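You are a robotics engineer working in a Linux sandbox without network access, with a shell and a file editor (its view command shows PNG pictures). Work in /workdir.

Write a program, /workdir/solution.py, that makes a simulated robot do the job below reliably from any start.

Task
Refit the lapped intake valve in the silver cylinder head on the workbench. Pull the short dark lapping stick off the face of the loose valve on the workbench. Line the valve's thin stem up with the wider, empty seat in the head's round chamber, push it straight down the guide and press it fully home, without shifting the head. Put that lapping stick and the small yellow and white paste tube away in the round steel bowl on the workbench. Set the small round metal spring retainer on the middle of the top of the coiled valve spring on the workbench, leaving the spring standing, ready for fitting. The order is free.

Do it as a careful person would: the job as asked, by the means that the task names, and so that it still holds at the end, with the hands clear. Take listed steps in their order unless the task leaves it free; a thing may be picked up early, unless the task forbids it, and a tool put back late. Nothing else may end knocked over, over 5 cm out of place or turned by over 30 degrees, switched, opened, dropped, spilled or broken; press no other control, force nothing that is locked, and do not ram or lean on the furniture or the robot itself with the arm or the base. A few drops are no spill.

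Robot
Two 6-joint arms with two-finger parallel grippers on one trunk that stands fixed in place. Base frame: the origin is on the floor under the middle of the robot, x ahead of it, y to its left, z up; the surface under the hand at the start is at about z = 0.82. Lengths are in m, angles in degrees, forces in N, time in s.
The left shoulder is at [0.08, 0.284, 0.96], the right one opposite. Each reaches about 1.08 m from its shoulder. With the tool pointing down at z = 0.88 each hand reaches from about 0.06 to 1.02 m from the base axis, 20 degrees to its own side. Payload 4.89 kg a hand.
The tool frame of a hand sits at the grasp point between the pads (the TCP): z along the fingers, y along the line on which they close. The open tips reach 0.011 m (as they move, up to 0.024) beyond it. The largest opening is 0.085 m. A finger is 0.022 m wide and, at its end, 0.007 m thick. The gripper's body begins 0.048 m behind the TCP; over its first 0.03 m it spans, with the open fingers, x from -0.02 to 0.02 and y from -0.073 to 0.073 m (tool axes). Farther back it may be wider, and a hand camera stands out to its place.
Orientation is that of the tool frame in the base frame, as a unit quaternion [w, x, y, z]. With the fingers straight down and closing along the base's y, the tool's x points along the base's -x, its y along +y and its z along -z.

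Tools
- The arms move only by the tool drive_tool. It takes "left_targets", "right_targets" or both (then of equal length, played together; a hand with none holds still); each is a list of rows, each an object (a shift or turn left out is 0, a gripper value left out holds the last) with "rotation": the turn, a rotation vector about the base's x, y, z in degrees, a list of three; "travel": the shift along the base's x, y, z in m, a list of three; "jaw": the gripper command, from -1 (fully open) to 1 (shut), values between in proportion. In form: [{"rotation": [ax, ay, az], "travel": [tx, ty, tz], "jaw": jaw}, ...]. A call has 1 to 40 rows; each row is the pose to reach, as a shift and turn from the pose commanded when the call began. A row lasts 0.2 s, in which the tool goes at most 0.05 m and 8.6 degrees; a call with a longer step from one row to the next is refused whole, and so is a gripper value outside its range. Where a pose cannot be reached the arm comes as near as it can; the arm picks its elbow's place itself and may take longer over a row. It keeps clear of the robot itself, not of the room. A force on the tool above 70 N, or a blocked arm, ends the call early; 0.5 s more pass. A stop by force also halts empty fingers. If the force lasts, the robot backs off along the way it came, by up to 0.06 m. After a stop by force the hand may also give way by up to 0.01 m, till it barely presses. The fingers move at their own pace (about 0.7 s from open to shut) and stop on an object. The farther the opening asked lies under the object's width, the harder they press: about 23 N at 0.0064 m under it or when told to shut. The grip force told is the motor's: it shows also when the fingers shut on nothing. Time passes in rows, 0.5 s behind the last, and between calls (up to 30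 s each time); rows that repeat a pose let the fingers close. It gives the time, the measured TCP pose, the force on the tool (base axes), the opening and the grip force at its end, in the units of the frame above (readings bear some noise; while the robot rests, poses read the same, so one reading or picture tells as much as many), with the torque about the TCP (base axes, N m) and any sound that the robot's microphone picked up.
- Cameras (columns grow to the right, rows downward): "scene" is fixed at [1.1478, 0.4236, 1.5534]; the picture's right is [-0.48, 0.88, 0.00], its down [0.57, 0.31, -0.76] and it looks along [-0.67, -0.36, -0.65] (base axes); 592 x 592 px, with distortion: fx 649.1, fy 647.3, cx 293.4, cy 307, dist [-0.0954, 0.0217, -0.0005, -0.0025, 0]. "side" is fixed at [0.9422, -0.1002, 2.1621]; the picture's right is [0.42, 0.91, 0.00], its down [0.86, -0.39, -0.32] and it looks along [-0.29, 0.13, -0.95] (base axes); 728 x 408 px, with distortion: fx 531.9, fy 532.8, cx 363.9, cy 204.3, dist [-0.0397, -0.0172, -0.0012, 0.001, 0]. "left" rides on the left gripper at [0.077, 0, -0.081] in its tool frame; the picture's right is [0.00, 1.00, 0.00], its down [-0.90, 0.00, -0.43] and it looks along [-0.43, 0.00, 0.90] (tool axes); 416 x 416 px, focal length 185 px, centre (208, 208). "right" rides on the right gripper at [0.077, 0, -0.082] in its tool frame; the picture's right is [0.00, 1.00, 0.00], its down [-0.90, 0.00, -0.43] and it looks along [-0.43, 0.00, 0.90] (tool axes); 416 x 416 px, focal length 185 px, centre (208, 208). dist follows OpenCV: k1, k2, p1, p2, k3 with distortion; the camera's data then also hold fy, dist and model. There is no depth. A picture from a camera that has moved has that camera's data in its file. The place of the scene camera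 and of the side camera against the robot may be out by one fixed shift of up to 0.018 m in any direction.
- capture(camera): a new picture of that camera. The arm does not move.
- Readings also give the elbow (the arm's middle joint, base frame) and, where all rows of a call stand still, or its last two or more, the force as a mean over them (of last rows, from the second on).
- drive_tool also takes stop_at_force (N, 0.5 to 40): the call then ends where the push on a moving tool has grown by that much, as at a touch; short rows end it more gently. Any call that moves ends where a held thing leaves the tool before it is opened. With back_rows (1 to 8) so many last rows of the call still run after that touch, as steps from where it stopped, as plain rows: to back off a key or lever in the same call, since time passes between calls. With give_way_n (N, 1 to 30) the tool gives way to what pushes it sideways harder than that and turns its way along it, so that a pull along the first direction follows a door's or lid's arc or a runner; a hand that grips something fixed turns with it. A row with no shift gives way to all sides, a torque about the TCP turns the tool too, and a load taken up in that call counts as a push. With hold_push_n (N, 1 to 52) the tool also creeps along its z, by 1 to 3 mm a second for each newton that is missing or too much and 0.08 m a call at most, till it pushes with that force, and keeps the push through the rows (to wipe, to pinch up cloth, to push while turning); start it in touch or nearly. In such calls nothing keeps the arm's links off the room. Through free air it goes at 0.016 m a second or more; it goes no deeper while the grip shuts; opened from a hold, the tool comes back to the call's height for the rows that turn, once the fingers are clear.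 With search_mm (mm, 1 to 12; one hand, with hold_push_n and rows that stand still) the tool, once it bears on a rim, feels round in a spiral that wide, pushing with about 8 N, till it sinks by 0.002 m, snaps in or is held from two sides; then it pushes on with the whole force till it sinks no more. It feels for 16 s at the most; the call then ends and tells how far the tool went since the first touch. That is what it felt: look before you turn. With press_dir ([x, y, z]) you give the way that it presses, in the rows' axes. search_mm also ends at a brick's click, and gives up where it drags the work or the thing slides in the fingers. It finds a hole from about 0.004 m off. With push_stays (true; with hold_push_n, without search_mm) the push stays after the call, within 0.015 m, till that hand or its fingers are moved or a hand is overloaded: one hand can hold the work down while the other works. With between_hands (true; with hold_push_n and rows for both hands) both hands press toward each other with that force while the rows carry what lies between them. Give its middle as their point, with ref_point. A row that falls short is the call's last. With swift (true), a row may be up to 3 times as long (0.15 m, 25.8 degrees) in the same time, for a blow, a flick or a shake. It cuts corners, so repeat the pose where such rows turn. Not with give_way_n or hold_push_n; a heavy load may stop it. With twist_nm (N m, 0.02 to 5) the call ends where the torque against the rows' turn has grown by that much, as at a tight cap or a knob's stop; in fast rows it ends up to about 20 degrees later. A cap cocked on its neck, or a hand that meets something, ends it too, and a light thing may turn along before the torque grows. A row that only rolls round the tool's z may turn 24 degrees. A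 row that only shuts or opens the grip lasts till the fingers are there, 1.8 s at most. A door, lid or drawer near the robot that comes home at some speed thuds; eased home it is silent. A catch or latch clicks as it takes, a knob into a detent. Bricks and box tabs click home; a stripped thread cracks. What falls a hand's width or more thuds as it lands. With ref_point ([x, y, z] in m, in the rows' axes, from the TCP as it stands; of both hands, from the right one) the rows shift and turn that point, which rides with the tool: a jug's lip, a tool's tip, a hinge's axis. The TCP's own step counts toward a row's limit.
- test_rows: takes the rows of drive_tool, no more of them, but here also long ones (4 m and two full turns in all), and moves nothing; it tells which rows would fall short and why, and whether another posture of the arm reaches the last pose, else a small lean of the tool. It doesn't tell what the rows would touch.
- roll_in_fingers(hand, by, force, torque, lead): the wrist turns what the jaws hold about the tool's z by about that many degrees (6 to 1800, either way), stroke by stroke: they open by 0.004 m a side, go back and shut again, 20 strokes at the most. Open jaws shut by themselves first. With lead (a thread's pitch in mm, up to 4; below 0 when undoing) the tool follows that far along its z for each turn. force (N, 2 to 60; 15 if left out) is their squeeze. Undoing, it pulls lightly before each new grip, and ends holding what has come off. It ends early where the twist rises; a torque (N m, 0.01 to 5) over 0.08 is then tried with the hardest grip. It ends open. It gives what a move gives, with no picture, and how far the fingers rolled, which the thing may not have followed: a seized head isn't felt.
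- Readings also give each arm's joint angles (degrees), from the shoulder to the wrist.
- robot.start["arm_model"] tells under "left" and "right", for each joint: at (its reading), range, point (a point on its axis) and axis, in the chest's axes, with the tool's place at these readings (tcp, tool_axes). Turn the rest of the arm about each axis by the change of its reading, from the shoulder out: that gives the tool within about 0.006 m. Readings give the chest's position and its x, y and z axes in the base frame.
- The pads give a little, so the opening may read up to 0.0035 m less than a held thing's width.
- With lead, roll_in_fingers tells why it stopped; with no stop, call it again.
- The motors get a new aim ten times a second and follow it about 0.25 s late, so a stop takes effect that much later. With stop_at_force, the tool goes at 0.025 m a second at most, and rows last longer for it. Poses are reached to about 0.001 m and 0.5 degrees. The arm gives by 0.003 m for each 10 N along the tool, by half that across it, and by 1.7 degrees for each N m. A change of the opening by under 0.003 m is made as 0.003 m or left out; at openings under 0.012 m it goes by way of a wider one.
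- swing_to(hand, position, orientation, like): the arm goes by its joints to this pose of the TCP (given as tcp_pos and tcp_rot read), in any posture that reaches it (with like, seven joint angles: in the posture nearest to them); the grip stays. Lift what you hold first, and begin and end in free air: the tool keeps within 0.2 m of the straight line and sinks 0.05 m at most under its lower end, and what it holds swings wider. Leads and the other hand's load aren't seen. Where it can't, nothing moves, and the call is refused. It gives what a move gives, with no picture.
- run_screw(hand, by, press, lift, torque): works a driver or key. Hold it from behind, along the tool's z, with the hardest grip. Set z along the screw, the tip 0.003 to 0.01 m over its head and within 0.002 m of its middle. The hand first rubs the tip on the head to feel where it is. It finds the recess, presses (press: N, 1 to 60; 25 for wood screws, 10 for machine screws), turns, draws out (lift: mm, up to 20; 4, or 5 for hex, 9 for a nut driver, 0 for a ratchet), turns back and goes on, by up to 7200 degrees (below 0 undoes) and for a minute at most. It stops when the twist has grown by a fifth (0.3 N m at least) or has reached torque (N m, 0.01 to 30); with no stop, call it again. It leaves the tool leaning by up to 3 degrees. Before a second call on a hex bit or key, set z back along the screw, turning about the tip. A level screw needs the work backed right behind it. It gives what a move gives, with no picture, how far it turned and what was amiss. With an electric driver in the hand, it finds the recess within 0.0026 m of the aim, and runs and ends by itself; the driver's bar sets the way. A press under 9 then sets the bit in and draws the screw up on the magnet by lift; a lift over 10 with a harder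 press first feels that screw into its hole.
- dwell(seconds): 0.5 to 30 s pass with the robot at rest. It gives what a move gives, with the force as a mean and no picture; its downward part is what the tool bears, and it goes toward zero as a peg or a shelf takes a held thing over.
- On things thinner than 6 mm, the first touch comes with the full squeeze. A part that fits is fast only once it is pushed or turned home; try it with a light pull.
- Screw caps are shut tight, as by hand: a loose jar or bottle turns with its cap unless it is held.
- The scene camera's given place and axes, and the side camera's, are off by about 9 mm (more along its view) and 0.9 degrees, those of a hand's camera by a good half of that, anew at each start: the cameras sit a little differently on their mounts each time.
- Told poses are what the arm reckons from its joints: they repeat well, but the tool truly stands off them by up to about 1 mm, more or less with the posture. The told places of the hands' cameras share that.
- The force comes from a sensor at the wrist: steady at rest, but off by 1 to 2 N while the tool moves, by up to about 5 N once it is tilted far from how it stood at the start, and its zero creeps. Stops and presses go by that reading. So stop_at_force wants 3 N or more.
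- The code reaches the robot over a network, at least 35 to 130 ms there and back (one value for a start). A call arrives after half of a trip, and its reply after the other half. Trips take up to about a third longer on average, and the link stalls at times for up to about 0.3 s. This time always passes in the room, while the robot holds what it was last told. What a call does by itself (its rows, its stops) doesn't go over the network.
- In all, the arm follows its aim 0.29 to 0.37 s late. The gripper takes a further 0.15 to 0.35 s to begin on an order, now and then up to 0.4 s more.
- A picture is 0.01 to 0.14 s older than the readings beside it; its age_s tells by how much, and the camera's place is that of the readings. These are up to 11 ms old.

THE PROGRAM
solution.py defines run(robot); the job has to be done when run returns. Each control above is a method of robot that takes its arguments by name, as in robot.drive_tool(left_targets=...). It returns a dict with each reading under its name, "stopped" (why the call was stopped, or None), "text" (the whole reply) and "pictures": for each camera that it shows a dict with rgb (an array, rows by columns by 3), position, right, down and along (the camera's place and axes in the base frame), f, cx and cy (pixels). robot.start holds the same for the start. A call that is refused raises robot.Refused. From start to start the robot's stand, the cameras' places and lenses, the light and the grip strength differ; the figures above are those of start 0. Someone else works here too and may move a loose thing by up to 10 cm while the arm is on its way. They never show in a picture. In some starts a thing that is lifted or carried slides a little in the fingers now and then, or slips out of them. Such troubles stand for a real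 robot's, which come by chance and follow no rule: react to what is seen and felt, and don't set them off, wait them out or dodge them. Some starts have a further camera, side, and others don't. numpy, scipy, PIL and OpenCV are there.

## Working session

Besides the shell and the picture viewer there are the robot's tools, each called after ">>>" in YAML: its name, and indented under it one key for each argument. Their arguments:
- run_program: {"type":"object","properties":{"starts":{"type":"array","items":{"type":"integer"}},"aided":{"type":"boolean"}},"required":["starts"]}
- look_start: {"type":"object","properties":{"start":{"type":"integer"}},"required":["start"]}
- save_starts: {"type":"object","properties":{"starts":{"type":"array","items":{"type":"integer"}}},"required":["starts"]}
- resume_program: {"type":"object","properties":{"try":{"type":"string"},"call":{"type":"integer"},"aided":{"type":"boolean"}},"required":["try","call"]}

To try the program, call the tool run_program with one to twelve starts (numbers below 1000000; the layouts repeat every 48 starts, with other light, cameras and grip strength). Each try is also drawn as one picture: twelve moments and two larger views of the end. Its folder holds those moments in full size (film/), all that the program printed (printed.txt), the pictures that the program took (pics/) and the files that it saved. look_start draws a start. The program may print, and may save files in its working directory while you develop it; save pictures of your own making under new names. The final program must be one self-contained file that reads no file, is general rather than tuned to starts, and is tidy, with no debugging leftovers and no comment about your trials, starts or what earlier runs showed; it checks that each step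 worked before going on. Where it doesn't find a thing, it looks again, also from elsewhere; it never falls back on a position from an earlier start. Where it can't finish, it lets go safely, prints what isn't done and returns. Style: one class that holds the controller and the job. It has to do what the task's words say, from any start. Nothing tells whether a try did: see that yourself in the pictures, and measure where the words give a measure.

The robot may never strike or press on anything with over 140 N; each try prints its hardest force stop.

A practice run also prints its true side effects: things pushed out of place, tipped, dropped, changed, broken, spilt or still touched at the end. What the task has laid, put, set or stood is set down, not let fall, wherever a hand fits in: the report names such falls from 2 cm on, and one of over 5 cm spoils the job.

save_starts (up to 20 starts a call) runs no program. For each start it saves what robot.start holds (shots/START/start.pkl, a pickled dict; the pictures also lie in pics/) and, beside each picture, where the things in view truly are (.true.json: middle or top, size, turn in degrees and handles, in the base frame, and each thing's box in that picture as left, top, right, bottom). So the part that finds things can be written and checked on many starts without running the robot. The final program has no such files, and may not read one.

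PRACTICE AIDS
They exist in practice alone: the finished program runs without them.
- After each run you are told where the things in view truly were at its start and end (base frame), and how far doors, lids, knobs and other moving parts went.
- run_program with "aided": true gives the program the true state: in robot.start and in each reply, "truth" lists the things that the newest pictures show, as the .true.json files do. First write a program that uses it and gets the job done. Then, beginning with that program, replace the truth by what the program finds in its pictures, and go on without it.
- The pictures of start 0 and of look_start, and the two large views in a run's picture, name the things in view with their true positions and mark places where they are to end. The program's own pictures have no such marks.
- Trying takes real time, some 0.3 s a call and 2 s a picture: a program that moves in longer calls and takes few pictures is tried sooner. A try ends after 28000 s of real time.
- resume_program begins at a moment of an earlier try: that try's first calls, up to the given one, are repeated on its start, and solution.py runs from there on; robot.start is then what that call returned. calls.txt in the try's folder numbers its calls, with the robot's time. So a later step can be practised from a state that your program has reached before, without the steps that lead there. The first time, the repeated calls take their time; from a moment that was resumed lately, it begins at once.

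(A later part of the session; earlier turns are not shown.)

```bash
cd /workdir; wc -l dev/main.py dev/job.py; cat dev/main.py
```

```text
  429 dev/main.py
  785 dev/job.py
 1214 total
"""Refit the lapped intake valve, put its tools away and set the retainer on the spring.

Things are found by matching their outlines in the pictures of the two hand cameras. The left hand
holds the valve by its stem while the right pulls the stick off. The right hand then takes the
valve by its rim, has the stem's place measured by the left camera, and pushes it down the guide.
Lengths are in m unless they are said to be in mm. A pose is a 4 x 4 matrix.
"""
import itertools

import cv2
import numpy as np
from scipy.optimize import least_squares
from scipy.spatial.transform import Rotation

MM, DEG = 0.001, np.pi / 180
X, Y, Z = np.eye(3)
TABLE = 0.82
SIDES = {'left': 1, 'right': -1}
DOWNWARD = np.diag([-1.0, 1.0, -1.0])
FULL_OPENING = 0.085
CAMERA = np.array([0.077, 0, -0.081])
JOINTS = [0, 1, 3, 4, 5, 6]
YAWS = np.array([0, 30, -30, 60, -60, 90, -90, 120, -120, 150, -150, 180]) * DEG
MAP_MIDDLE, MAP_HALF, MAP_CELL = (0.6, 0), 0.7, 0.005
TRIES = 12


# ---------------------------------------------------------------- geometry

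def unit(v):
    return v / (np.linalg.norm(v, axis=-1, keepdims=True) + 1e-12)


def dot(a, b):
    return (a * b).sum(-1, keepdims=True)


def turn(vector):
    return Rotation.from_rotvec(vector).as_matrix()


def turn_between(start, end):
    return Rotation.from_matrix(end[:3, :3] @ start[:3, :3].T).as_rotvec()


def pose_of(position, rotation=np.eye(3)):
    return np.block([[rotation, np.reshape(position, (3, 1))], [np.zeros(3), 1]])


def pose_along(position, x, z):
    """The pose with this x axis and with its z axis as near to z as can be."""
    x = unit(x)
    z = unit(z - x * (z @ x))
    return pose_of(position, np.array([x, np.cross(z, x), z]).T)


def upright(position, yaw=0.0, lean=(0, 0, 0)):
    """A tool pose with the fingers down, turned about the vertical and then leant."""
    return pose_of(position, turn(lean) @ turn(Z * yaw) @ DOWNWARD)


def yaw_and_lean(pose):
    axis = np.cross(-Z, pose[:3, 2])
    lean = unit(axis) * np.arctan2(np.linalg.norm(axis), -pose[2, 2])
    level = turn(-lean) @ pose[:3, :3] @ DOWNWARD
    return np.arctan2(level[1, 0], level[0, 0]), lean


def shift(x=0.0, y=0.0, z=0.0):
    return pose_of((x, y, z))


def spin(axis, degrees):
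    return pose_of((0, 0, 0), turn(axis * degrees * DEG))


def inverse(pose):
    return np.linalg.inv(pose)


def at(pose):
    return pose[:3, 3]


def moved(pose, points):
    return np.asarray(points) @ pose[:3, :3].T + at(pose)


def apart(a, b):
    """The distance between two poses as seen from above."""
    return np.linalg.norm(a[:2, 3] - b[:2, 3])


def finger_reach(opening):
    """How far the finger tips stand out beyond the TCP."""
    return np.sqrt(0.057 ** 2 - (opening / 2 - 0.005) ** 2) - 0.033


def hand_points(opening):
    """Points on the outside of a hand, in its tool frame: fingers, links, body, wrist and camera."""
    half, tips = opening / 2, finger_reach(opening)
    slices = [(0, 0.011, half + 0.007, tips), (0, 0.011, half + 0.013, -0.005), (0, 0.018, half + 0.034, -0.03),
              (0, 0.02, 0.055 + half / 2, -0.05), (0, 0.038, 0.05, -0.085), (0, 0.045, 0.045, -0.14),
              (0, 0.06, 0.06, -0.22), (CAMERA[0], 0.024, 0.022, -0.07), (CAMERA[0], 0.024, 0.022, -0.11)]
    return np.array([(x + i * dx, j * dy, z) for x, dx, dy, z in slices
                     for i in (-1, 1) for j in (-1, -0.5, 0, 0.5, 1)])


# ---------------------------------------------------------------- the parts
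# An outline is a table of edge pieces, written in mm. Each lies on a circle (middle, axis, radius),
# at the place where the edge's outward normal makes a given angle with the axis in the picture.
# Its last three numbers tell whether the inside is lighter, greyer and yellower than the outside.

DARK, LIGHT, STEEL, GREY, YELLOW = (-1, 0, 0), (1, 0, 0), (0.3, 0.7, 0), (0, 1, 0), (0, 0, 1)


def arc(middle, axis, radius, tone, angles):
    return [[*np.multiply(middle, MM), *unit(np.array(axis, float)), radius * MM, angle * DEG, *tone]
            for angle in angles]


def ring(middle, radius, tone, count, axis=Z):
    return arc(middle, axis, radius, tone, np.arange(count) * 360 / count)


def rod(start, end, radius, tone, count):
    """Both flanks of a round part that lies along x; the radius may be a pair, for a taper."""
    radii = np.linspace(*np.broadcast_to(radius, 2), count)
    return [piece for x, r in zip(np.linspace(start, end, count), radii)
            for piece in arc((x, 0, 0), X, r, tone, (90, -90))]


def border(corners, tone, step):
    """Straight edges from corner to corner, with the inside on their left as seen from above."""
    pieces = []
    for a, b in itertools.pairwise(np.array(corners, float)):
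        count = round(np.linalg.norm(b - a) / step)
        for t in (np.arange(count) + 0.5) / count:
            pieces += arc((*(a + (b - a) * t), 0), (*(b - a), 0), 0, tone, [90])
    return pieces


# The valve's frame has its origin in the face and x along the stem; the stick shares it.
# The head's frame has its origin in the deck, above the guide of the empty seat.
STEM = rod(20, 65, 2.3, STEEL, 10) + 2 * arc((68, 0, 0), X, 2, STEEL, [0])
STEM_END = rod(41, 65, 2.3, GREY, 7) + 2 * arc((68, 0, 0), X, 2.2, GREY, (-30, 0, 30))
FACE = ring((0, 0, 0), 12.5, GREY, 24, X)
VALVE = STEM + rod(7, 12, (4, 2.8), DARK, 2) + arc(
    (0.5, 0, 0), X, 12.3, DARK, [side * a for a in (8, 15, 30, 60, 90, 120, 150, 165) for side in (1, -1)])
SHAFT = (rod(-7, -13, (6, 4.8), DARK, 3) + rod(-17, -47, 4.1, DARK, 8) + rod(-55, -65, 5.6, GREY, 3)
         + arc((-67, 0, 0), X, 5, GREY, (150, 180, 210)))
CUP = arc((-1, 0, 0), X, 8.8, DARK, (-90, -45, -15, -5, 5, 15, 45, 90))
TUBES = [border([(21, 11), (-28.5, 19), (-28.5, -19), (21, -11)], tone, 5)
         + border([(0, 14), (-19, 17), (-19, -17), (0, -14), (0, 14)], YELLOW, 5)
         + rod(28, 33, 7.3, tone, 2) + arc((35, 0, 0), X, 7.3, tone, (-20, 0, 20)) for tone in (LIGHT, DARK)]
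DECK = (ring((3.2, -13.6, 0), 27, DARK, 24)
        + border([(-48.1, -60), (-48.1, 29), (-63.5, 29), (-63.5, -60), (-48.1, -60)], DARK, 8)
        + [piece for x, y in ((-31.9, -40.6), (-29.9, 19.4), (32.1, -40.6), (29.1, 19.4))
           for piece in ring((x, y, 0), 4.4, DARK, 12)])
SPRING_TOP = ring((0, 0, 0), 7.2, DARK, 20) + ring((0, 0, 0), 10.4, (0.4, -0.2, 0), 20)
SPRING_SIDE = ([piece for z in range(-33, -3, 4) for piece in arc((0, 0, z), Z, 10.4, DARK, (90, -90))]
               + arc((0, 0, -35), Z, 10.4, DARK, (120, 150, 180, 210, 240)) + ring((0, 0, 0), 7.2, DARK, 12))
RETAINERS = [ring((0, 0, 0), 10.7, tone, 20) + ring((0, 0, 4), 2.6, DARK, 10) for tone in (LIGHT, GREY, DARK)]

OUTLINES = {
    'head': [DECK], 'bowl': [ring((0, 0, -3), 74, GREY, 60)], 'tube': TUBES, 'spring': [SPRING_TOP, SPRING_SIDE],
    'retainer': RETAINERS, 'valve and stick': [VALVE + SHAFT], 'stick': [SHAFT + CUP],
    'valve': [VALVE + arc((0.5, 0, 0), X, 12.3, DARK, (172, 177, 183, 188))],
}
# How each lies at rest: the height of its origin in mm, and the slope of its x axis (None if round).
RESTS = {'head': (90, 0), 'bowl': (60, None), 'tube': (10, 0), 'spring': (36, None), 'retainer': (2, None),
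         'valve and stick': (12.4, 5), 'stick': (9, 3), 'valve': (12.3, -9)}
# For a close look from above: the height of the TCP over the bench in mm, and the score that is sure.
LOOKS = {'head': (190, 0.75), 'bowl': (160, 0.48), 'tube': (110, 0.62), 'spring': (90, 0.7), 'retainer': (85, 0.75),
         'valve and stick': (135, 0.64), 'stick': (105, 0.62), 'valve': (105, 0.62)}
LIKELY = 0.65
# How each is taken, in mm: where along x, how far above that the TCP is, the opening before,
# and the least and the greatest width of a good grip.
GRASPS = {'tube': (6, 16, 52, 17, 42), 'retainer': (0, 24.8, 32, 9, 23), 'stick': (-34, 17, 24, 6, 13),
          'valve and stick': (28, 14, 24, 3, 7), 'valve': (28, 14, 22, 3, 7)}
# The room that the bulky things take up, in mm: from and to in x, from and to in y, and their height.
BULKS = {'head': (-88, 65, -96, 79, 90), 'tube': (-29, 35, -19, 19, 0), 'spring': (-11, 11, -11, 11, 38)}
DECK_MIDDLE, DECK_HALF = (-0.015, -0.015), 0.054
PITCHES = (0, 15, -15, 30, -30, 45, -45)
TIP = np.array([0.068, 0, 0])
GUIDE_DEPTH, SEAT_DEPTH = 0.033, 0.009
SEATED = ring((0, 0, -9), 12.5, LIGHT, 24)

# Tool poses in the valve's frame: on the stem, on the stick, and round the rim.
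ON_STEM = shift(0.028, 0, 0.014) @ spin(X, 180)
ON_STICK = spin(X, -90) @ shift(-0.038, 0, 0.016) @ spin(X, 180)
ON_RIM = pose_along((-0.0175, 0, 0), Z, X)


def trace(outline, positions, rotations, eye):
    """Edge points and their outward normals for several poses of an outline, as seen from eye."""
    middle = positions[:, None] + outline[:, :3] @ rotations.transpose(0, 2, 1)
    axis = outline[:, 3:6] @ rotations.transpose(0, 2, 1)
    sight = unit(middle - eye)
    across = unit(np.cross(sight, axis) + 1e-9)
    normal = np.cos(outline[:, 7:8]) * np.cross(across, sight) + np.sin(outline[:, 7:8]) * across
    return middle + outline[:, 6:7] * unit(normal - axis * dot(axis, normal)), normal


def middle_of(name, pose):
    points = np.array(OUTLINES[name][0])[:, :3]
    return moved(pose, (points.min(0) + points.max(0)) / 2 * (name != 'head'))


# ---------------------------------------------------------------- pictures
# A view is a picture with its camera's pose. Its colours are scaled so that the bench is white.
# 'free' marks the pixels that the hand does not hide.

def blur(image, sigma):
    return cv2.GaussianBlur(image, (0, 0), sigma)


def sample(image, pixels, mode=cv2.INTER_LINEAR):
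    return cv2.remap(image, pixels.astype(np.float32), None, mode)


def project(view, points):
    local = (points - at(view['pose'])) @ view['pose'][:3, :3]
    return local[..., :2] / np.maximum(local[..., 2:], MM) * view['f'] + view['centre']


def on_level(view, pixels, z=TABLE):
    eye = at(view['pose'])
    rays = np.insert((pixels - view['centre']) / view['f'], 2, 1, -1) @ view['pose'][:3, :3].T
    return eye + rays * (z - eye[2]) / rays[..., 2:]


def level_grid(middle, half, step, z):
    offsets = np.arange(-half, half + step / 2, step)
    x, y = np.meshgrid(middle[0] + offsets, middle[1] + offsets, indexing='ij')
    return np.dstack([x, y, np.full_like(x, z)])


def tones(image):
    """Lightness, greyness and yellowness."""
    light = image.mean(2)
    red, green, blue = (image / (light[..., None] + 0.15)).transpose(2, 0, 1)
    return light, blue - red, green - blue


def slopes_of(plane):
    return np.dstack([cv2.Sobel(plane, -1, 1, 0), cv2.Sobel(plane, -1, 0, 1)])


def edge_maps(image, sigma):
    """The slopes of the three tones, evened out so that any clear edge gives about 1."""
    light, grey, yellow = tones(blur(image, sigma))
    maps = []
    for tone, faint in ((light, 0.1 * (blur(light, 4 * sigma) + 0.2)), (grey, 0.05), (yellow, 0.08)):
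        slope = slopes_of(tone) * (sigma / 3)
        maps.append(slope / np.sqrt(2 * blur((slope ** 2).sum(2), 2.5 * sigma) + faint ** 2)[..., None])
    return maps


def doubled(image):
    return cv2.resize(image, None, fx=2, fy=2, interpolation=cv2.INTER_CUBIC)


def make_view(picture, opening, wood):
    axes = Rotation.from_matrix(np.array([picture[key] for key in ('right', 'down', 'along')]).T).as_matrix()
    image = (picture['rgb'] / wood).astype(np.float32)
    rows, columns = np.indices(image.shape[:2])
    aside = np.maximum(np.abs(columns - picture['cx']) - opening * 750 - 25, 0)
    return {'pose': pose_of(picture['position'], axes), 'f': picture['f'], 'image': image,
            'centre': np.array([picture['cx'], picture['cy']]) - 0.5,
            'free': (rows < picture['cy'] + 22 + aside / 2).astype(np.float32),
            'edges': edge_maps(doubled(image), 1.4), 'signed': True}


def changes(view, earlier, z):
    """A view with only those edges, of either sign, that an earlier view of the level z does not have."""
    back = project(earlier, on_level(view, np.indices(view['free'].shape).T, z))
    now, before = (slopes_of(np.log(blur(doubled(image.mean(2)), 1.2).clip(0) + 0.15))
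                   for image in (view['image'], sample(earlier['image'], back, cv2.INTER_CUBIC)))
    slack = 0.15 + 0.35 * cv2.dilate(np.linalg.norm(before, axis=2), np.ones((3, 3)))
    strength = (2.5 * (np.linalg.norm(now - before, axis=2) - slack)).clip(0, 1)
    return dict(view, edges=[unit(now - before) * strength[..., None]], signed=False,
                free=view['free'] * sample(earlier['free'], back))


def remounted(view, mount):
    return dict(view, pose=view['pose'] @ pose_of(mount[:3], turn(mount[3:])))


def between_fingers(view):
    return dict(view, free=np.ones_like(view['free']))


def match(view, outline, positions, rotations):
    """How well the picture bears out an outline in each of several poses: about 1 at best."""
    points, normals = trace(outline, positions, rotations, at(view['pose']))
    pixels = project(view, points)
    inward = unit(pixels - project(view, points + normals * 1e-4))
    support = sum(dot(sample(slopes, 2 * pixels + 0.5), inward)[..., 0] * weights
                  for slopes, weights in zip(view['edges'], outline[:, 8:].T) if weights.any())
    support = support if view['signed'] else support ** 2
    return (support * sample(view['free'], pixels)).sum(1) / np.abs(outline[:, 8:]).sum()


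def fit(sights, pose, spread):
    """The pose near the given one that best explains pairs of a view and an outline, and its score.

    The spread tells how far the pose may be off: along its own axes in mm, about them in degrees.
    """
    sights = [(view, np.array(outline)) for view, outline in sights]
    random = np.random.default_rng(0)
    scale = np.multiply(spread, [MM] * 3 + [DEG] * 3)
    best, width = np.zeros(6), np.eye(6)
    for count in [1500] + [200] * 14:
        tries = best + random.normal(size=(count, 6)) @ width * (scale > 0)
        tries[0] = best
        positions = moved(pose, (tries * scale)[:, :3])
        rotations = pose[:3, :3] @ turn((tries * scale)[:, 3:])
        scores = np.mean([match(view, outline, positions, rotations) for view, outline in sights], 0)
        order = np.argsort(0.003 * (tries ** 2).sum(1) - scores)[:16]
        best, rest = tries[order[0]], tries[order] - tries[order[0]]
        width = np.linalg.cholesky(0.8 * rest.T @ rest / len(rest) + 0.15 * width.T @ width).T
    return pose_of(positions[order[0]], rotations[order[0]]), scores[order[0]]


def scan(view, outline, z, middle, half, turns):
    """The few likeliest level poses of an outline at height z, within a square about middle."""
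    outline = np.array(outline)
    step = max(1.2 * MM, (view['pose'][2, 3] - z) / view['f'])
    edge = int(np.max(np.linalg.norm(outline[:, :2], axis=1) + outline[:, 6]) / step) + 2
    grid = level_grid(middle, half + edge * step, step, z)
    pixels = project(view, grid)
    free = cv2.erode(sample(view['free'], pixels), np.ones((7, 7)))
    planes = [slopes[..., k] * free for slopes in edge_maps(sample(view['image'], pixels, cv2.INTER_CUBIC), 1.0)
              for k in (1, 0)]
    size = len(grid) - 2 * edge
    angles = np.arange(turns) * 360 * DEG / turns
    scores = np.zeros((turns, size, size), np.float32)
    shapes = trace(outline, np.zeros((turns, 3)), turn(angles[:, None] * Z), 100 * Z)
    for score, points, normals in zip(scores, *shapes):
        weights = -(outline[:, 8:, None] * normals[:, None, :2]).reshape(-1, 6).astype(np.float32)
        for piece, k in np.argwhere(np.abs(weights) > 0.1):
            i, j = np.round(points[piece, :2] / step).astype(int) + edge
            score += weights[piece, k] * planes[k][i:i + size, j:j + size]
    best = scores.max(0)
    peaks = np.argwhere((best == cv2.dilate(best, np.ones((13, 13)))) & (best > 0))
    return [pose_of(grid[i + edge, j + edge], turn(Z * angles[scores[:, i, j].argmax()]))
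            for i, j in sorted(peaks, key=lambda cell: -best[tuple(cell)])[:4]]


def spot(view, name, middle, half, surface=TABLE):
    """Poses in which a thing may lie on a level surface, with their scores, the best first."""
    height, slope = RESTS[name]
    found = []
    for outline in OUTLINES[name]:
        for pose in scan(view, outline, surface + height * MM, middle, half, 1 if slope is None else 72):
            loose = 9 if outline is SPRING_SIDE else 3
            found.append(fit([(view, outline)], pose @ spin(Y, -(slope or 0)),
                             (loose, loose, 0, 0, 0, 0 if slope is None else 3)))
    return sorted(found, key=lambda sighting: -sighting[1])


def spot_all(view, name):
    return spot(view, name, at(view['pose']) + 0.02 * X, 0.17)


def spot_on_head(view, name, head):
    """The likeliest pose and its score, in a view of changes, for a thing on the deck or leaning out of the port."""
    outline = np.array(rod(12, 65, 2.3, LIGHT, 12) + FACE if name == 'valve' else OUTLINES[name][0])
    outline[:, 8:] = LIGHT
    height, slope = RESTS[name]
    deck = moved(head, level_grid(DECK_MIDDLE, DECK_HALF, 3 * MM, 0).reshape(-1, 3))
    port = moved(head, level_grid((0, 0), 0.015, 3 * MM, 0).reshape(-1, 3))
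    found = []
    for dip in (-(slope or 0), 25, 40, 55, 70) if name == 'valve' else (-(slope or 0),):
        poses = []
        for yaw in range(0, 360, 10):
            tilt = spin(Z, yaw) @ spin(Y, dip)
            positions = port - moved(tilt, TIP) if dip > 20 else deck - middle_of(name, tilt)
            positions[:, 2] = head[2, 3] + max(height * MM, -moved(tilt, TIP)[2] - GUIDE_DEPTH)
            scores = match(view, outline, positions, tilt[None, :3, :3])
            poses.append((scores.max(), shift(*positions[scores.argmax()]) @ tilt))
        found.append(fit([(view, outline)], max(poses, key=lambda pose: pose[0])[1], (2, 2, 1, 0, 4, 3)))
    return max(found, key=lambda sighting: sighting[1])


def grain_matches(first, second, middle, search):
    """Where patches of the bench's grain lie in two views: (pixel, pixel, sharpness) for each."""
    grid, grain, usable = level_grid(middle, 0.16, MM, TABLE), [], True
    for view in (first, second):
        pixels = project(view, grid)
        flat = np.log(sample(view['image'].mean(2), pixels, cv2.INTER_CUBIC).clip(0) + 0.08)
        grain.append(blur(flat, 1) - blur(flat, 5))
        usable &= cv2.erode(sample(view['free'], pixels), np.ones((41, 41))) > 0.99
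    size, wide = 16, 16 + search
    for i, j in itertools.product(range(wide, len(grid) - wide, size), repeat=2):
        if not usable[i, j]:
            continue
        scores = cv2.matchTemplate(grain[1][i - wide:i + wide + 1, j - wide:j + wide + 1],
                                   grain[0][i - size:i + size + 1, j - size:j + size + 1], cv2.TM_CCOEFF_NORMED)
        peak = np.array(np.unravel_index(scores.argmax(), scores.shape))
        if scores.max() < 0.75 or np.abs(peak - search).max() == search:
            continue
        s = scores[peak[0] - 1:peak[0] + 2, peak[1] - 1:peak[1] + 2]
        mixed = (s[0, 2] + s[2, 0] - s[0, 0] - s[2, 2]) / 4
        bend = np.array([[2 * s[1, 1] - s[0, 1] - s[2, 1], mixed], [mixed, 2 * s[1, 1] - s[1, 0] - s[1, 2]]])
        if np.linalg.eigvalsh(bend)[0] > 0.01:
            offset = peak - search + np.linalg.solve(bend, [s[2, 1] - s[0, 1], s[1, 2] - s[1, 0]]) / 2
            yield (project(first, grid[i, j]), project(second, grid[i, j] + [*offset * MM, 0]),
                   np.linalg.cholesky(bend * 10))


def find_mount(views, middle):
    """The shift and turn of a camera on its mount that make its views of the bench agree."""
    def misfit(mount):
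        gaps = [(on_level(remounted(a, mount), in_a) - on_level(remounted(b, mount), in_b))[:, None, :2] @ sharpness
                for a, b, in_a, in_b, sharpness in pairs]
        return np.r_[np.concatenate(gaps).ravel() / (0.3 * MM), mount / 0.01]

    mount = np.zeros(6)
    for search, loss in ((24, 'soft_l1'), (5, 'cauchy'), (2, 'cauchy')):
        pairs = []
        for a, b in itertools.combinations(views, 2):
            if matches := list(grain_matches(remounted(a, mount), remounted(b, mount), middle, search)):
                pairs.append((a, b, *map(np.array, zip(*matches))))
        mount = least_squares(misfit, mount, loss=loss, x_scale=MM).x
    return mount
```

```bash
cd /workdir; sed -n 1,420p dev/job.py
```

```text
# ---------------------------------------------------------------- the robot at work

class ValveRefit:
    """The controller and the job. What goes wrong raises RuntimeError, and the step is tried anew."""

    def __init__(self, robot):
        self.robot, self.state = robot, robot.start
        self.arms, self.chest = robot.start['arm_model'], np.array(robot.start['chest position'])
        self.wood, self.mounts = {}, {}
        self.cells = level_grid(MAP_MIDDLE, MAP_HALF, MAP_CELL, TABLE)
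        self.clutter = np.full(self.cells.shape[:2], 0.5)
        self.view, self.bare_head = None, None
        self.places, self.sightings = {}, {name: [] for name in OUTLINES}
        self.loads, self.grips = {}, {}
        self.stuck_together = True
        self.failed_pinches = []

    # ------------------------------------------------------------ arms

    def tool(self, hand):
        turned = Rotation.from_quat(np.roll(self.state[hand + '_tcp_rot'], -1))
        return pose_of(self.state[hand + '_tcp_pos'], turned.as_matrix())

    def width(self, hand):
        return self.state[hand + '_width']

    def holder(self, name):
        return next((hand for hand, load in self.loads.items() if load == name), None)

    def carried(self, hand):
        return self.tool(hand) @ self.grips[hand]

    def call(self, control, **arguments):
        """Work a control, make sure that both hands still have their loads, and tell why it stopped."""
        try:
            self.state = getattr(self.robot, control)(**arguments)
        except self.robot.Refused as refusal:
            raise RuntimeError(f'a move was refused: {refusal}') from refusal
        if 'pop' in self.state['text']:
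            self.note_parting()
        stopped = self.state['stopped'] or ''
        for hand, name in self.loads.items():
            if self.width(hand) < 2.5 * MM or f'({hand} hand): the held thing left' in stopped:
                self.places[self.loads.pop(hand)] = self.carried(hand)
                raise RuntimeError(f'the {name} slipped out of the {hand} hand')
        return stopped

    def note_parting(self):
        self.stuck_together = False
        self.loads = {hand: 'valve' if name == 'valve and stick' else name for hand, name in self.loads.items()}

    def joints_for(self, hand, pose, joints, spare):
        """Joint angles near the given ones that reach a pose with some degrees to spare; else None."""
        arm, joints = self.arms[hand], np.array(joints, float)
        for _ in range(12):
            link, axes, pivots = pose_of(self.chest), [], []
            for i in JOINTS:
                axis, pivot = np.array(arm['axis'][i]), pose_of(arm['point'][i])
                axes.append(link[:3, :3] @ axis)
                pivots.append(at(link @ pivot))
                link = link @ pivot @ spin(axis, joints[i] - arm['at'][i]) @ inverse(pivot)
            tool = link @ pose_of(arm['tcp'], np.transpose(arm['tool_axes']))
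            error = np.r_[at(pose) - at(tool), 0.3 * turn_between(tool, pose)]
            if np.linalg.norm(error) < 0.5 * MM:
                low, high = np.array(arm['range'])[JOINTS].T
                inside = (joints[JOINTS] > low + np.multiply(spare, (1, 1, 5, 1, 1, 1))) & (joints[JOINTS] < high - spare)
                return joints if inside.all() and np.min(pivots, 0)[2] > TABLE + 0.08 else None
            slopes = np.c_[np.cross(axes, at(tool) - np.array(pivots)), 0.3 * np.array(axes)]
            joints[JOINTS] += np.linalg.solve(slopes @ slopes.T + 1e-5 * np.eye(6), slopes @ error).clip(-0.4, 0.4) / DEG
        return None

    def can_follow(self, hand, poses, spare=0.5):
        joints = self.state[hand + '_joint angles']
        return all((joints := self.joints_for(hand, pose, joints, spare if pose is poses[-1] else 0.5)) is not None for pose in poses)

    def route(self, hand, goal, pace=0.04, spare=0.5):
        """A pose for each row on the straight way to a goal, turning whichever way the wrist can."""
        start = self.tool(hand)
        (yaw, lean), (last_yaw, last_lean) = yaw_and_lean(start), yaw_and_lean(goal)
        way, short = at(goal) - at(start), (last_yaw - yaw + np.pi) % (2 * np.pi) - np.pi
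        for sweep in (short, short - np.copysign(2 * np.pi, short)):
            count = int(max(np.linalg.norm(way) / pace, np.linalg.norm([sweep, *(last_lean - lean)]) / (7 * DEG))) + 1
            poses = [upright(at(start) + way * t, yaw + sweep * t, lean + (last_lean - lean) * t)
                     for t in np.arange(1, count + 1) / count]
            if self.can_follow(hand, poses, spare):
                return poses
        return None

    def reaches(self, hand, pose):
        return self.route(hand, pose, spare=4) is not None

    def follow(self, hand, poses, opening=None, guard=None):
        """Drive through poses. With a guard, in N, stop at a touch and tell whether there was one."""
        if poses is None:
            raise RuntimeError(f'a place is out of the {hand} hand\'s reach')
        jaw = {} if opening is None else {'jaw': 1 - 2 * float(opening) / FULL_OPENING}
        options = {'stop_at_force': guard} if guard else {}
        start = self.tool(hand)
        for first in range(0, len(poses), 22):
            part = poses[first:first + 22]
            rows = [{'travel': (at(pose) - at(start)).tolist(), 'rotation': (turn_between(start, pose) / DEG).tolist(),
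                     **jaw} for pose in part]
            if stopped := self.call('drive_tool', **{hand + '_targets': rows}, **options):
                if guard:
                    return True
                raise RuntimeError(stopped)
            start = part[-1]
        if np.linalg.norm(at(start) - at(self.tool(hand))) > 0.008:
            raise RuntimeError(f'the {hand} hand fell short of its goal')
        return False

    def move(self, hand, goal, opening=None, pace=0.025, guard=None):
        return self.follow(hand, self.route(hand, goal, pace), opening, guard)

    def rise(self, hand, height):
        self.move(hand, shift(z=height) @ self.tool(hand), pace=0.015)

    def back_off(self, hand, distance):
        self.move(hand, self.tool(hand) @ shift(z=-distance))

    def set_jaws(self, hand, opening):
        self.call('drive_tool', **{hand + '_targets': [{'jaw': 1 - 2 * float(opening) / FULL_OPENING}]})
        return self.width(hand)

    # ------------------------------------------------------------ keeping clear of things

    def note_clutter(self, view):
        """Mark on the map where a view shows something other than bare wood."""
        pixels = project(view, self.cells)
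        light, grey, yellow = tones(sample(blur(view['image'], 1.5), pixels))
        near = np.linalg.norm(self.cells[..., :2] - at(view['pose'])[:2], axis=2) < 0.22
        seen = near & (light > 0.4) & (sample(view['free'], pixels) > 0.99)
        foreign = (np.abs(grey) > 0.13) | (np.abs(yellow) > 0.14)
        self.clutter[seen] = np.where(foreign, 0.5 + 0.5 * self.clutter, 0.3 * self.clutter)[seen]

    def relief(self):
        """The height of what stands on each cell of the map. Unknown things count as 0.05 m high."""
        unknown = 0.05 * cv2.morphologyEx(np.uint8(self.clutter > 0.6), cv2.MORPH_OPEN, np.ones((5, 5)))
        known = np.zeros_like(unknown)
        for name in self.places.keys() & {'bowl', *BULKS}:
            x, y = moved(inverse(self.places[name]), self.cells).transpose(2, 0, 1)[:2] / MM
            if name == 'bowl':
                outside = np.hypot(x, y) - 77
                height = np.interp(np.hypot(x, y), (47, 69), (0, 60))
            else:
                *box, height = BULKS[name]
                outside = np.max([box[0] - x, x - box[1], box[2] - y, y - box[3]], 0)
            unknown[outside < 15] = 0
            known = np.maximum(known, (outside < 4) * height * MM)
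        return np.maximum(known, cv2.dilate(unknown, np.ones((3, 3))))

    def depths(self):
        """How far each cell of the map lies inside the ground plan of things; below 0 where it is free."""
        taken = np.uint8(self.relief() > 0)
        return (cv2.distanceTransform(taken, cv2.DIST_L2, 5) - cv2.distanceTransform(1 - taken, cv2.DIST_L2, 5)) * MAP_CELL

    def cells_under(self, points):
        index = np.round((points - self.cells[0, 0])[..., :2] / MAP_CELL).astype(int).clip(0, len(self.cells) - 1)
        return index[..., 0], index[..., 1]

    def gaps(self, hand, poses, opening=None, floor=-1.0):
        """How far the hand and its load are above things in each pose; the bare bench counts as floor."""
        points = hand_points(self.width(hand) if opening is None else opening)
        if hand in self.loads:
            outline = np.array(OUTLINES[self.loads[hand]][0])
            rims = [outline[:, :3] + outline[:, 6:7] * np.cross(outline[:, 3:6], side) for side in (Y, -Y, Z, -Z)]
            points = np.vstack([points, moved(self.grips[hand], np.vstack(rims))])
        points = np.array([moved(pose, points) for pose in poses])
        heights = self.relief()[self.cells_under(points)]
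        return (points[..., 2] - TABLE - np.where(heights > 0, heights, floor)).min(1)

    def leeways(self, poses, opening):
        """The room that an empty hand has on its way into each pose, where things may overhang a little."""
        points = np.vstack([hand_points(opening) - back * Z for back in np.arange(5) * 0.015])
        points = np.array([moved(pose, points) for pose in poses])
        cells, z = self.cells_under(points), points[..., 2] - TABLE
        beside = 0.4 * (0.05 - z).clip(0) - self.depths()[cells]
        return np.maximum(beside, np.where(beside < 0, z - self.relief()[cells], 0)).min(1)

    def best(self, hand, poses, room):
        """The index of the first pose within reach that has enough room or, if none has, of the roomiest."""
        for index in np.argsort(-np.round(room, 3).clip(max=4 * MM), kind='stable'):
            if self.reaches(hand, poses[index]):
                return index
        raise RuntimeError(f'a place is out of the {hand} hand\'s reach')

    def choose(self, hand, poses, opening=None):
        return poses[self.best(hand, poses, self.gaps(hand, poses, opening))]

    def overhung(self, point):
        """Whether the bowl or the head stands close by a point on the bench."""
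        near = np.linalg.norm(self.cells[..., :2] - point[:2], axis=2) < 0.015
        return self.relief()[near].max(initial=0) > 0.055

    def open_ground(self, near, room):
        """The nearest point on the bench with this much room round it."""
        points = self.cells[self.depths() < -room]
        return points[np.linalg.norm(points - near, axis=1).argmin()]

    def free_spots(self, near):
        """Points on the bench that both hands reach: the roomy ones first, and of those the nearest."""
        points, room = self.cells[::4, ::4].reshape(-1, 3), -self.depths()[::4, ::4].ravel()
        cost = np.linalg.norm(points - near, axis=1) - 5 * room.clip(max=0.11)
        shared = (np.abs(points[:, 0] - 0.5) < 0.11) & (np.abs(points[:, 1]) < 0.3)
        return points[shared][np.argsort(cost[shared])]

    def travel(self, hand, goal, opening=None):
        """Go up, across and down. A load goes slowly and low, and rather round tall things than over."""
        loaded, start = hand in self.loads, self.tool(hand)
        direct = self.route(hand, goal, 0.015 if loaded else 0.04)
        if direct is None:
            raise RuntimeError(f'a place is out of the {hand} hand\'s reach')
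        aside, plans = np.cross(Z, at(goal) - at(start)), []
        for bulge in (0, 0.15, -0.15, 0.3, -0.3, 0.45, -0.45) if list(self.loads) == [hand] else (0,):
            poses = np.array([start] + direct)
            poses[:, :3, 3] += np.outer(np.sin(np.linspace(0, np.pi, len(poses))), aside * bulge)
            height = np.max(poses[:, 2, 3] - self.gaps(hand, poses, floor=0.01)) + (0.015 if loaded else 0.03)
            poses[:, 2, 3] = poses[:, 2, 3].clip(height)
            plans.append((height + 0.05 * abs(bulge), poses))
        poses = next((poses for _, poses in sorted(plans, key=lambda plan: plan[0]) if self.can_follow(hand, poses)), None)
        if poses is not None and poses[0, 2, 3] > start[2, 3] + MM:
            self.move(hand, poses[0], pace=0.015 if loaded else 0.03)
        self.follow(hand, None if poses is None else poses[1:], opening)
        if poses[-1, 2, 3] > goal[2, 3] + MM:
            tight = self.gaps(hand, [goal])[0] < 0
            if self.move(hand, goal, pace=0.005 if tight else 0.015, guard=4 if tight else None):
                raise RuntimeError(f'something is in the {hand} hand\'s way')

    def park(self, hand):
        home = upright((0.4, 0.5 * SIDES[hand], TABLE + 0.33))
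        if hand not in self.loads and apart(self.tool(hand), home) > 0.02:
            self.travel(hand, home)

    # ------------------------------------------------------------ finding things

    def picture(self, hand):
        self.call('dwell', seconds=0.5)
        return self.robot.capture(camera=hand)['pictures'][hand]

    def look(self, hand):
        view = make_view(self.picture(hand), self.width(hand), self.wood[hand])
        self.view = remounted(view, self.mounts[hand])
        return self.view

    def look_down(self, hand, point, height):
        """A view from straight above a point, with the TCP at this height over the bench."""
        self.park('right' if hand == 'left' else 'left')
        eye = (*point[:2], TABLE + height - CAMERA[2])
        outward = unit(np.cross(point - self.arms[hand]['point'][0], Z))
        poses = [upright(eye, yaw, outward * lean * DEG) @ shift(*-CAMERA) for lean in (0, 15, 30) for yaw in YAWS]
        self.travel(hand, self.choose(hand, [pose for pose in poses if abs(pose[2, 0]) < 0.15]))
        self.note_clutter(self.look(hand))
        return self.view

    def calibrate(self, hand):
        """Learn the colour of the bench, and how the hand's camera sits on its mount."""
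        pictures = []
        for x, y, yaw in ((0.45, 0.25, 100), (0.45, 0.25, 0), (0.45, 0.25, -100), (0.52, 0.22, 0)):
            self.move(hand, upright((x, y * SIDES[hand], TABLE + 0.16), yaw * DEG), FULL_OPENING, pace=0.04)
            pictures.append(self.picture(hand))
        self.wood[hand] = np.median([picture['rgb'][20:200, 100:316] for picture in pictures], axis=(0, 1, 2))
        views = [make_view(picture, FULL_OPENING, self.wood[hand]) for picture in pictures]
        self.mounts[hand] = find_mount(views, (0.43, 0.25 * SIDES[hand]))

    def sweep(self, near):
        """Views that cover the bench, the nearest first. Tall things may stand at its far side."""
        points = [np.array([x, y, TABLE]) for x in (0.36, 0.55, 0.74) for y in (0.33, 0.08, -0.08, -0.33)]
        for point in sorted(points, key=lambda p: (p[1] * near[1] < 0, np.linalg.norm(p - near))):
            hand = 'left' if point[1] > 0 else 'right'
            if hand not in self.loads and not (self.loads and abs(point[1]) < 0.2):
                yield self.look_down(hand, point, 0.17 if point[0] < 0.7 else 0.24)

    def hand_for(self, place, favourite):
        """The favourite hand, unless it is empty and the other is free and much nearer to a place."""
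        def distance(hand):
            return apart(place, pose_of(self.arms[hand]['point'][0])) - 0.3 * (hand == favourite)

        return favourite if self.loads else min(SIDES, key=distance)

    def guesses(self, name, favourite):
        """Where a thing may be: where it was, round about there, and wherever the bench shows its like."""
        def likely(sightings):
            return [pose for pose, score in sorted(sightings, key=lambda sighting: -sighting[1])[:3]
                    if score > LIKELY * LOOKS[name][1]]

        last = self.places.get(name)
        if last is None:
            yield from likely(self.sightings[name])
        else:
            yield last
            yield from likely(spot_all(self.look_down(self.hand_for(last, favourite), at(last), 0.22), name))
        for view in self.sweep(self.cells.mean((0, 1)) if last is None else at(last)):
            yield from likely(spot_all(view, name))

    def fallen_on_head(self, name):
        """Tell whether a thing that was lost over the head lies on it, and if so note where."""
        head, last = self.places.get('head'), self.places.get(name)
        if name not in GRASPS or last is None or head is None or last[2, 3] < head[2, 3] or apart(last, head) > 0.15:
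            return False
        view = changes(self.look_down('right', at(head), LOOKS['head'][0] * MM), self.bare_head, head[2, 3])
        place, score = spot_on_head(view, name, head)
        if score > 0.5:
            self.places[name] = place
        return score > 0.5

    def inspect(self, hand, name, place, surface=TABLE):
        """The exact pose of a thing that is near this place, seen from above; else None.

        The camera stands aside where something may overhang the thing.
        """
        height, sure = LOOKS[name]
        for _ in range(4):
            middle = eye = middle_of(name, place)
            if name in GRASPS and surface == TABLE and self.overhung(middle):
                eye = self.open_ground(middle, 0.06)
            view = self.look_down(hand, eye, height * MM + surface - TABLE)
            place, score = next(iter(spot(view, name, middle, 0.07, surface)), (None, 0))
            if score < LIKELY * sure:
                return None
            if np.linalg.norm((middle_of(name, place) - middle)[:2]) < 0.012:
                return place if score > sure else None
        return None

    def find(self, name, favourite):
        """Note where a thing is, and tell which hand has seen it from close by."""
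        for guess in self.guesses(name, favourite):
            hand = self.hand_for(guess, favourite)
            if (place := self.inspect(hand, name, guess)) is not None:
                if name == 'head' and (name not in self.places or apart(place, self.places[name]) > 0.003):
                    self.bare_head = self.view
                self.places[name] = place
                return hand
        raise RuntimeError(f'the {name} was not found')

    def known(self, name):
        if name not in self.places:
            self.find(name, next(iter(self.loads), 'right'))
        return self.places[name]

    def still_there(self, hand, name, leeway):
        """The pose of a thing that the hand is about to meet, seen past the fingers; None if it has moved."""
        view, place = between_fingers(self.look(hand)), self.places[name]
        pose, score = max((fit([(view, outline)], place, (3, 3, 0, 0, 0, 2)) for outline in OUTLINES[name]),
                          key=lambda sighting: sighting[1])
        return pose if score > LIKELY * LOOKS[name][1] and apart(pose, place) < leeway else None

    # ------------------------------------------------------------ taking and putting

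    def grip(self, hand, name, place, least, most):
        """Shut the fingers on a thing, which they centre, and note how it sits in them."""
        opening = self.width(hand)
        if not least < self.set_jaws(hand, 0) < most:
            self.set_jaws(hand, opening)
            raise RuntimeError(f'the {hand} hand missed the {name}')
        grip = inverse(self.tool(hand)) @ place
        self.loads[hand], self.grips[hand] = name, shift(y=-middle_of(name, grip)[1]) @ grip
        self.places.pop(name, None)

    def release(self, hand, widen):
        self.places[self.loads.pop(hand)] = self.carried(hand)
        self.set_jaws(hand, self.width(hand) + widen)

    def grasps(self, name):
        """Tool poses for taking a thing properly, the plainest first, all with the finger tips off its support."""
        along, above, opening = np.multiply(GRASPS[name][:3], MM)
        place, slope = self.places[name], RESTS[name][1]
        lowest = place[2, 3] - RESTS[name][0] * MM + (2 if slope else 0.5) * MM
        poses = []
        for pitch, yaw in itertools.product(PITCHES, YAWS + np.pi if slope is None else (0, np.pi)):
            pose = place @ shift(along) @ spin(Z, yaw / DEG) @ spin(Y, pitch) @ shift(z=above) @ spin(X, 180)
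            excess = max(lowest - moved(pose, hand_points(opening))[:, 2].min(), 0) / -pose[2, 2]
            if excess <= max(finger_reach(opening) - above - 2.5 * MM, 0):
                poses.append(pose @ shift(z=-excess))
        return poses

    def pinches(self, name, surface):
        """Ways to get hold of a thing anyhow, across it or end to end: pairs of a tool pose and a width."""
        place, outline = self.places[name], np.array(OUTLINES[name][0])
        along, breadth = outline[:, 0], 2 * (np.abs(outline[:, 1]) + outline[:, 6])
        middle, length = (along.min() + along.max()) / 2, np.ptp(along)
        holds = [(x, yaw, breadth[np.abs(along - x) < 0.012].max())
                 for x in middle + np.multiply((0, 0.2, -0.2, 0.45, -0.45), length)
                 for yaw in (YAWS if RESTS[name][1] is None else (np.pi, 0))]
        if surface == TABLE and 0 < length < FULL_OPENING - 0.012:
            holds += [(middle, yaw * DEG, length) for yaw in (90, -90)]
        for pitch, (x, yaw, width) in itertools.product(PITCHES, holds):
            point = moved(place, x * X)
            pose = (upright(point, np.arctan2(place[1, 0], place[0, 0]) + yaw) @ spin(Y, pitch)
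                    @ shift(0.007 * pitch / 45, 0, -finger_reach(width)))
            lowest = min(hand_points(width), key=lambda corner: moved(pose, corner)[2])
            if lowest[2] > 0 and point[2] > surface + RESTS[name][0] * MM / 2:
                yield shift(z=max(surface + MM, point[2] - 0.012) - moved(pose, lowest)[2]) @ pose, width

    def take(self, hand, name, grasp):
        opening, least, most = np.multiply(GRASPS[name][2:], MM)
        place = self.places[name]
        self.travel(hand, grasp @ shift(z=-0.04), opening)
        if self.still_there(hand, name, 0.008) is None:
            raise RuntimeError(f'the {name} has been moved')
        if self.move(hand, grasp, pace=0.004, guard=4):
            if self.tool(hand)[2, 3] > grasp[2, 3] + 0.006:
                self.failed_pinches.append(grasp)
                raise RuntimeError(f'the {hand} hand cannot get at the {name}')
            self.back_off(hand, MM)
        if RESTS[name][1]:
            place = pose_along(at(place), place[:3, 0], -grasp[:3, 2])
        self.grip(hand, name, place, least, most)

    def untried(self, pose):
        return not any(apart(pose, other) < 0.006 and np.linalg.norm(turn_between(pose, other)) < 10 * DEG
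                       for other in self.failed_pinches)

    def fetch_out(self, hand, name, surface=TABLE):
        """Pinch a thing that lies awkwardly, draw it clear and lay it on a free part of the bench."""
        place = self.places[name]
        poses, widths = zip(*(pinch for pinch in self.pinches(name, surface) if self.untried(pinch[0])))
        openings = np.add(widths, 0.016).clip(max=FULL_OPENING)
        room = np.zeros(len(poses))
```

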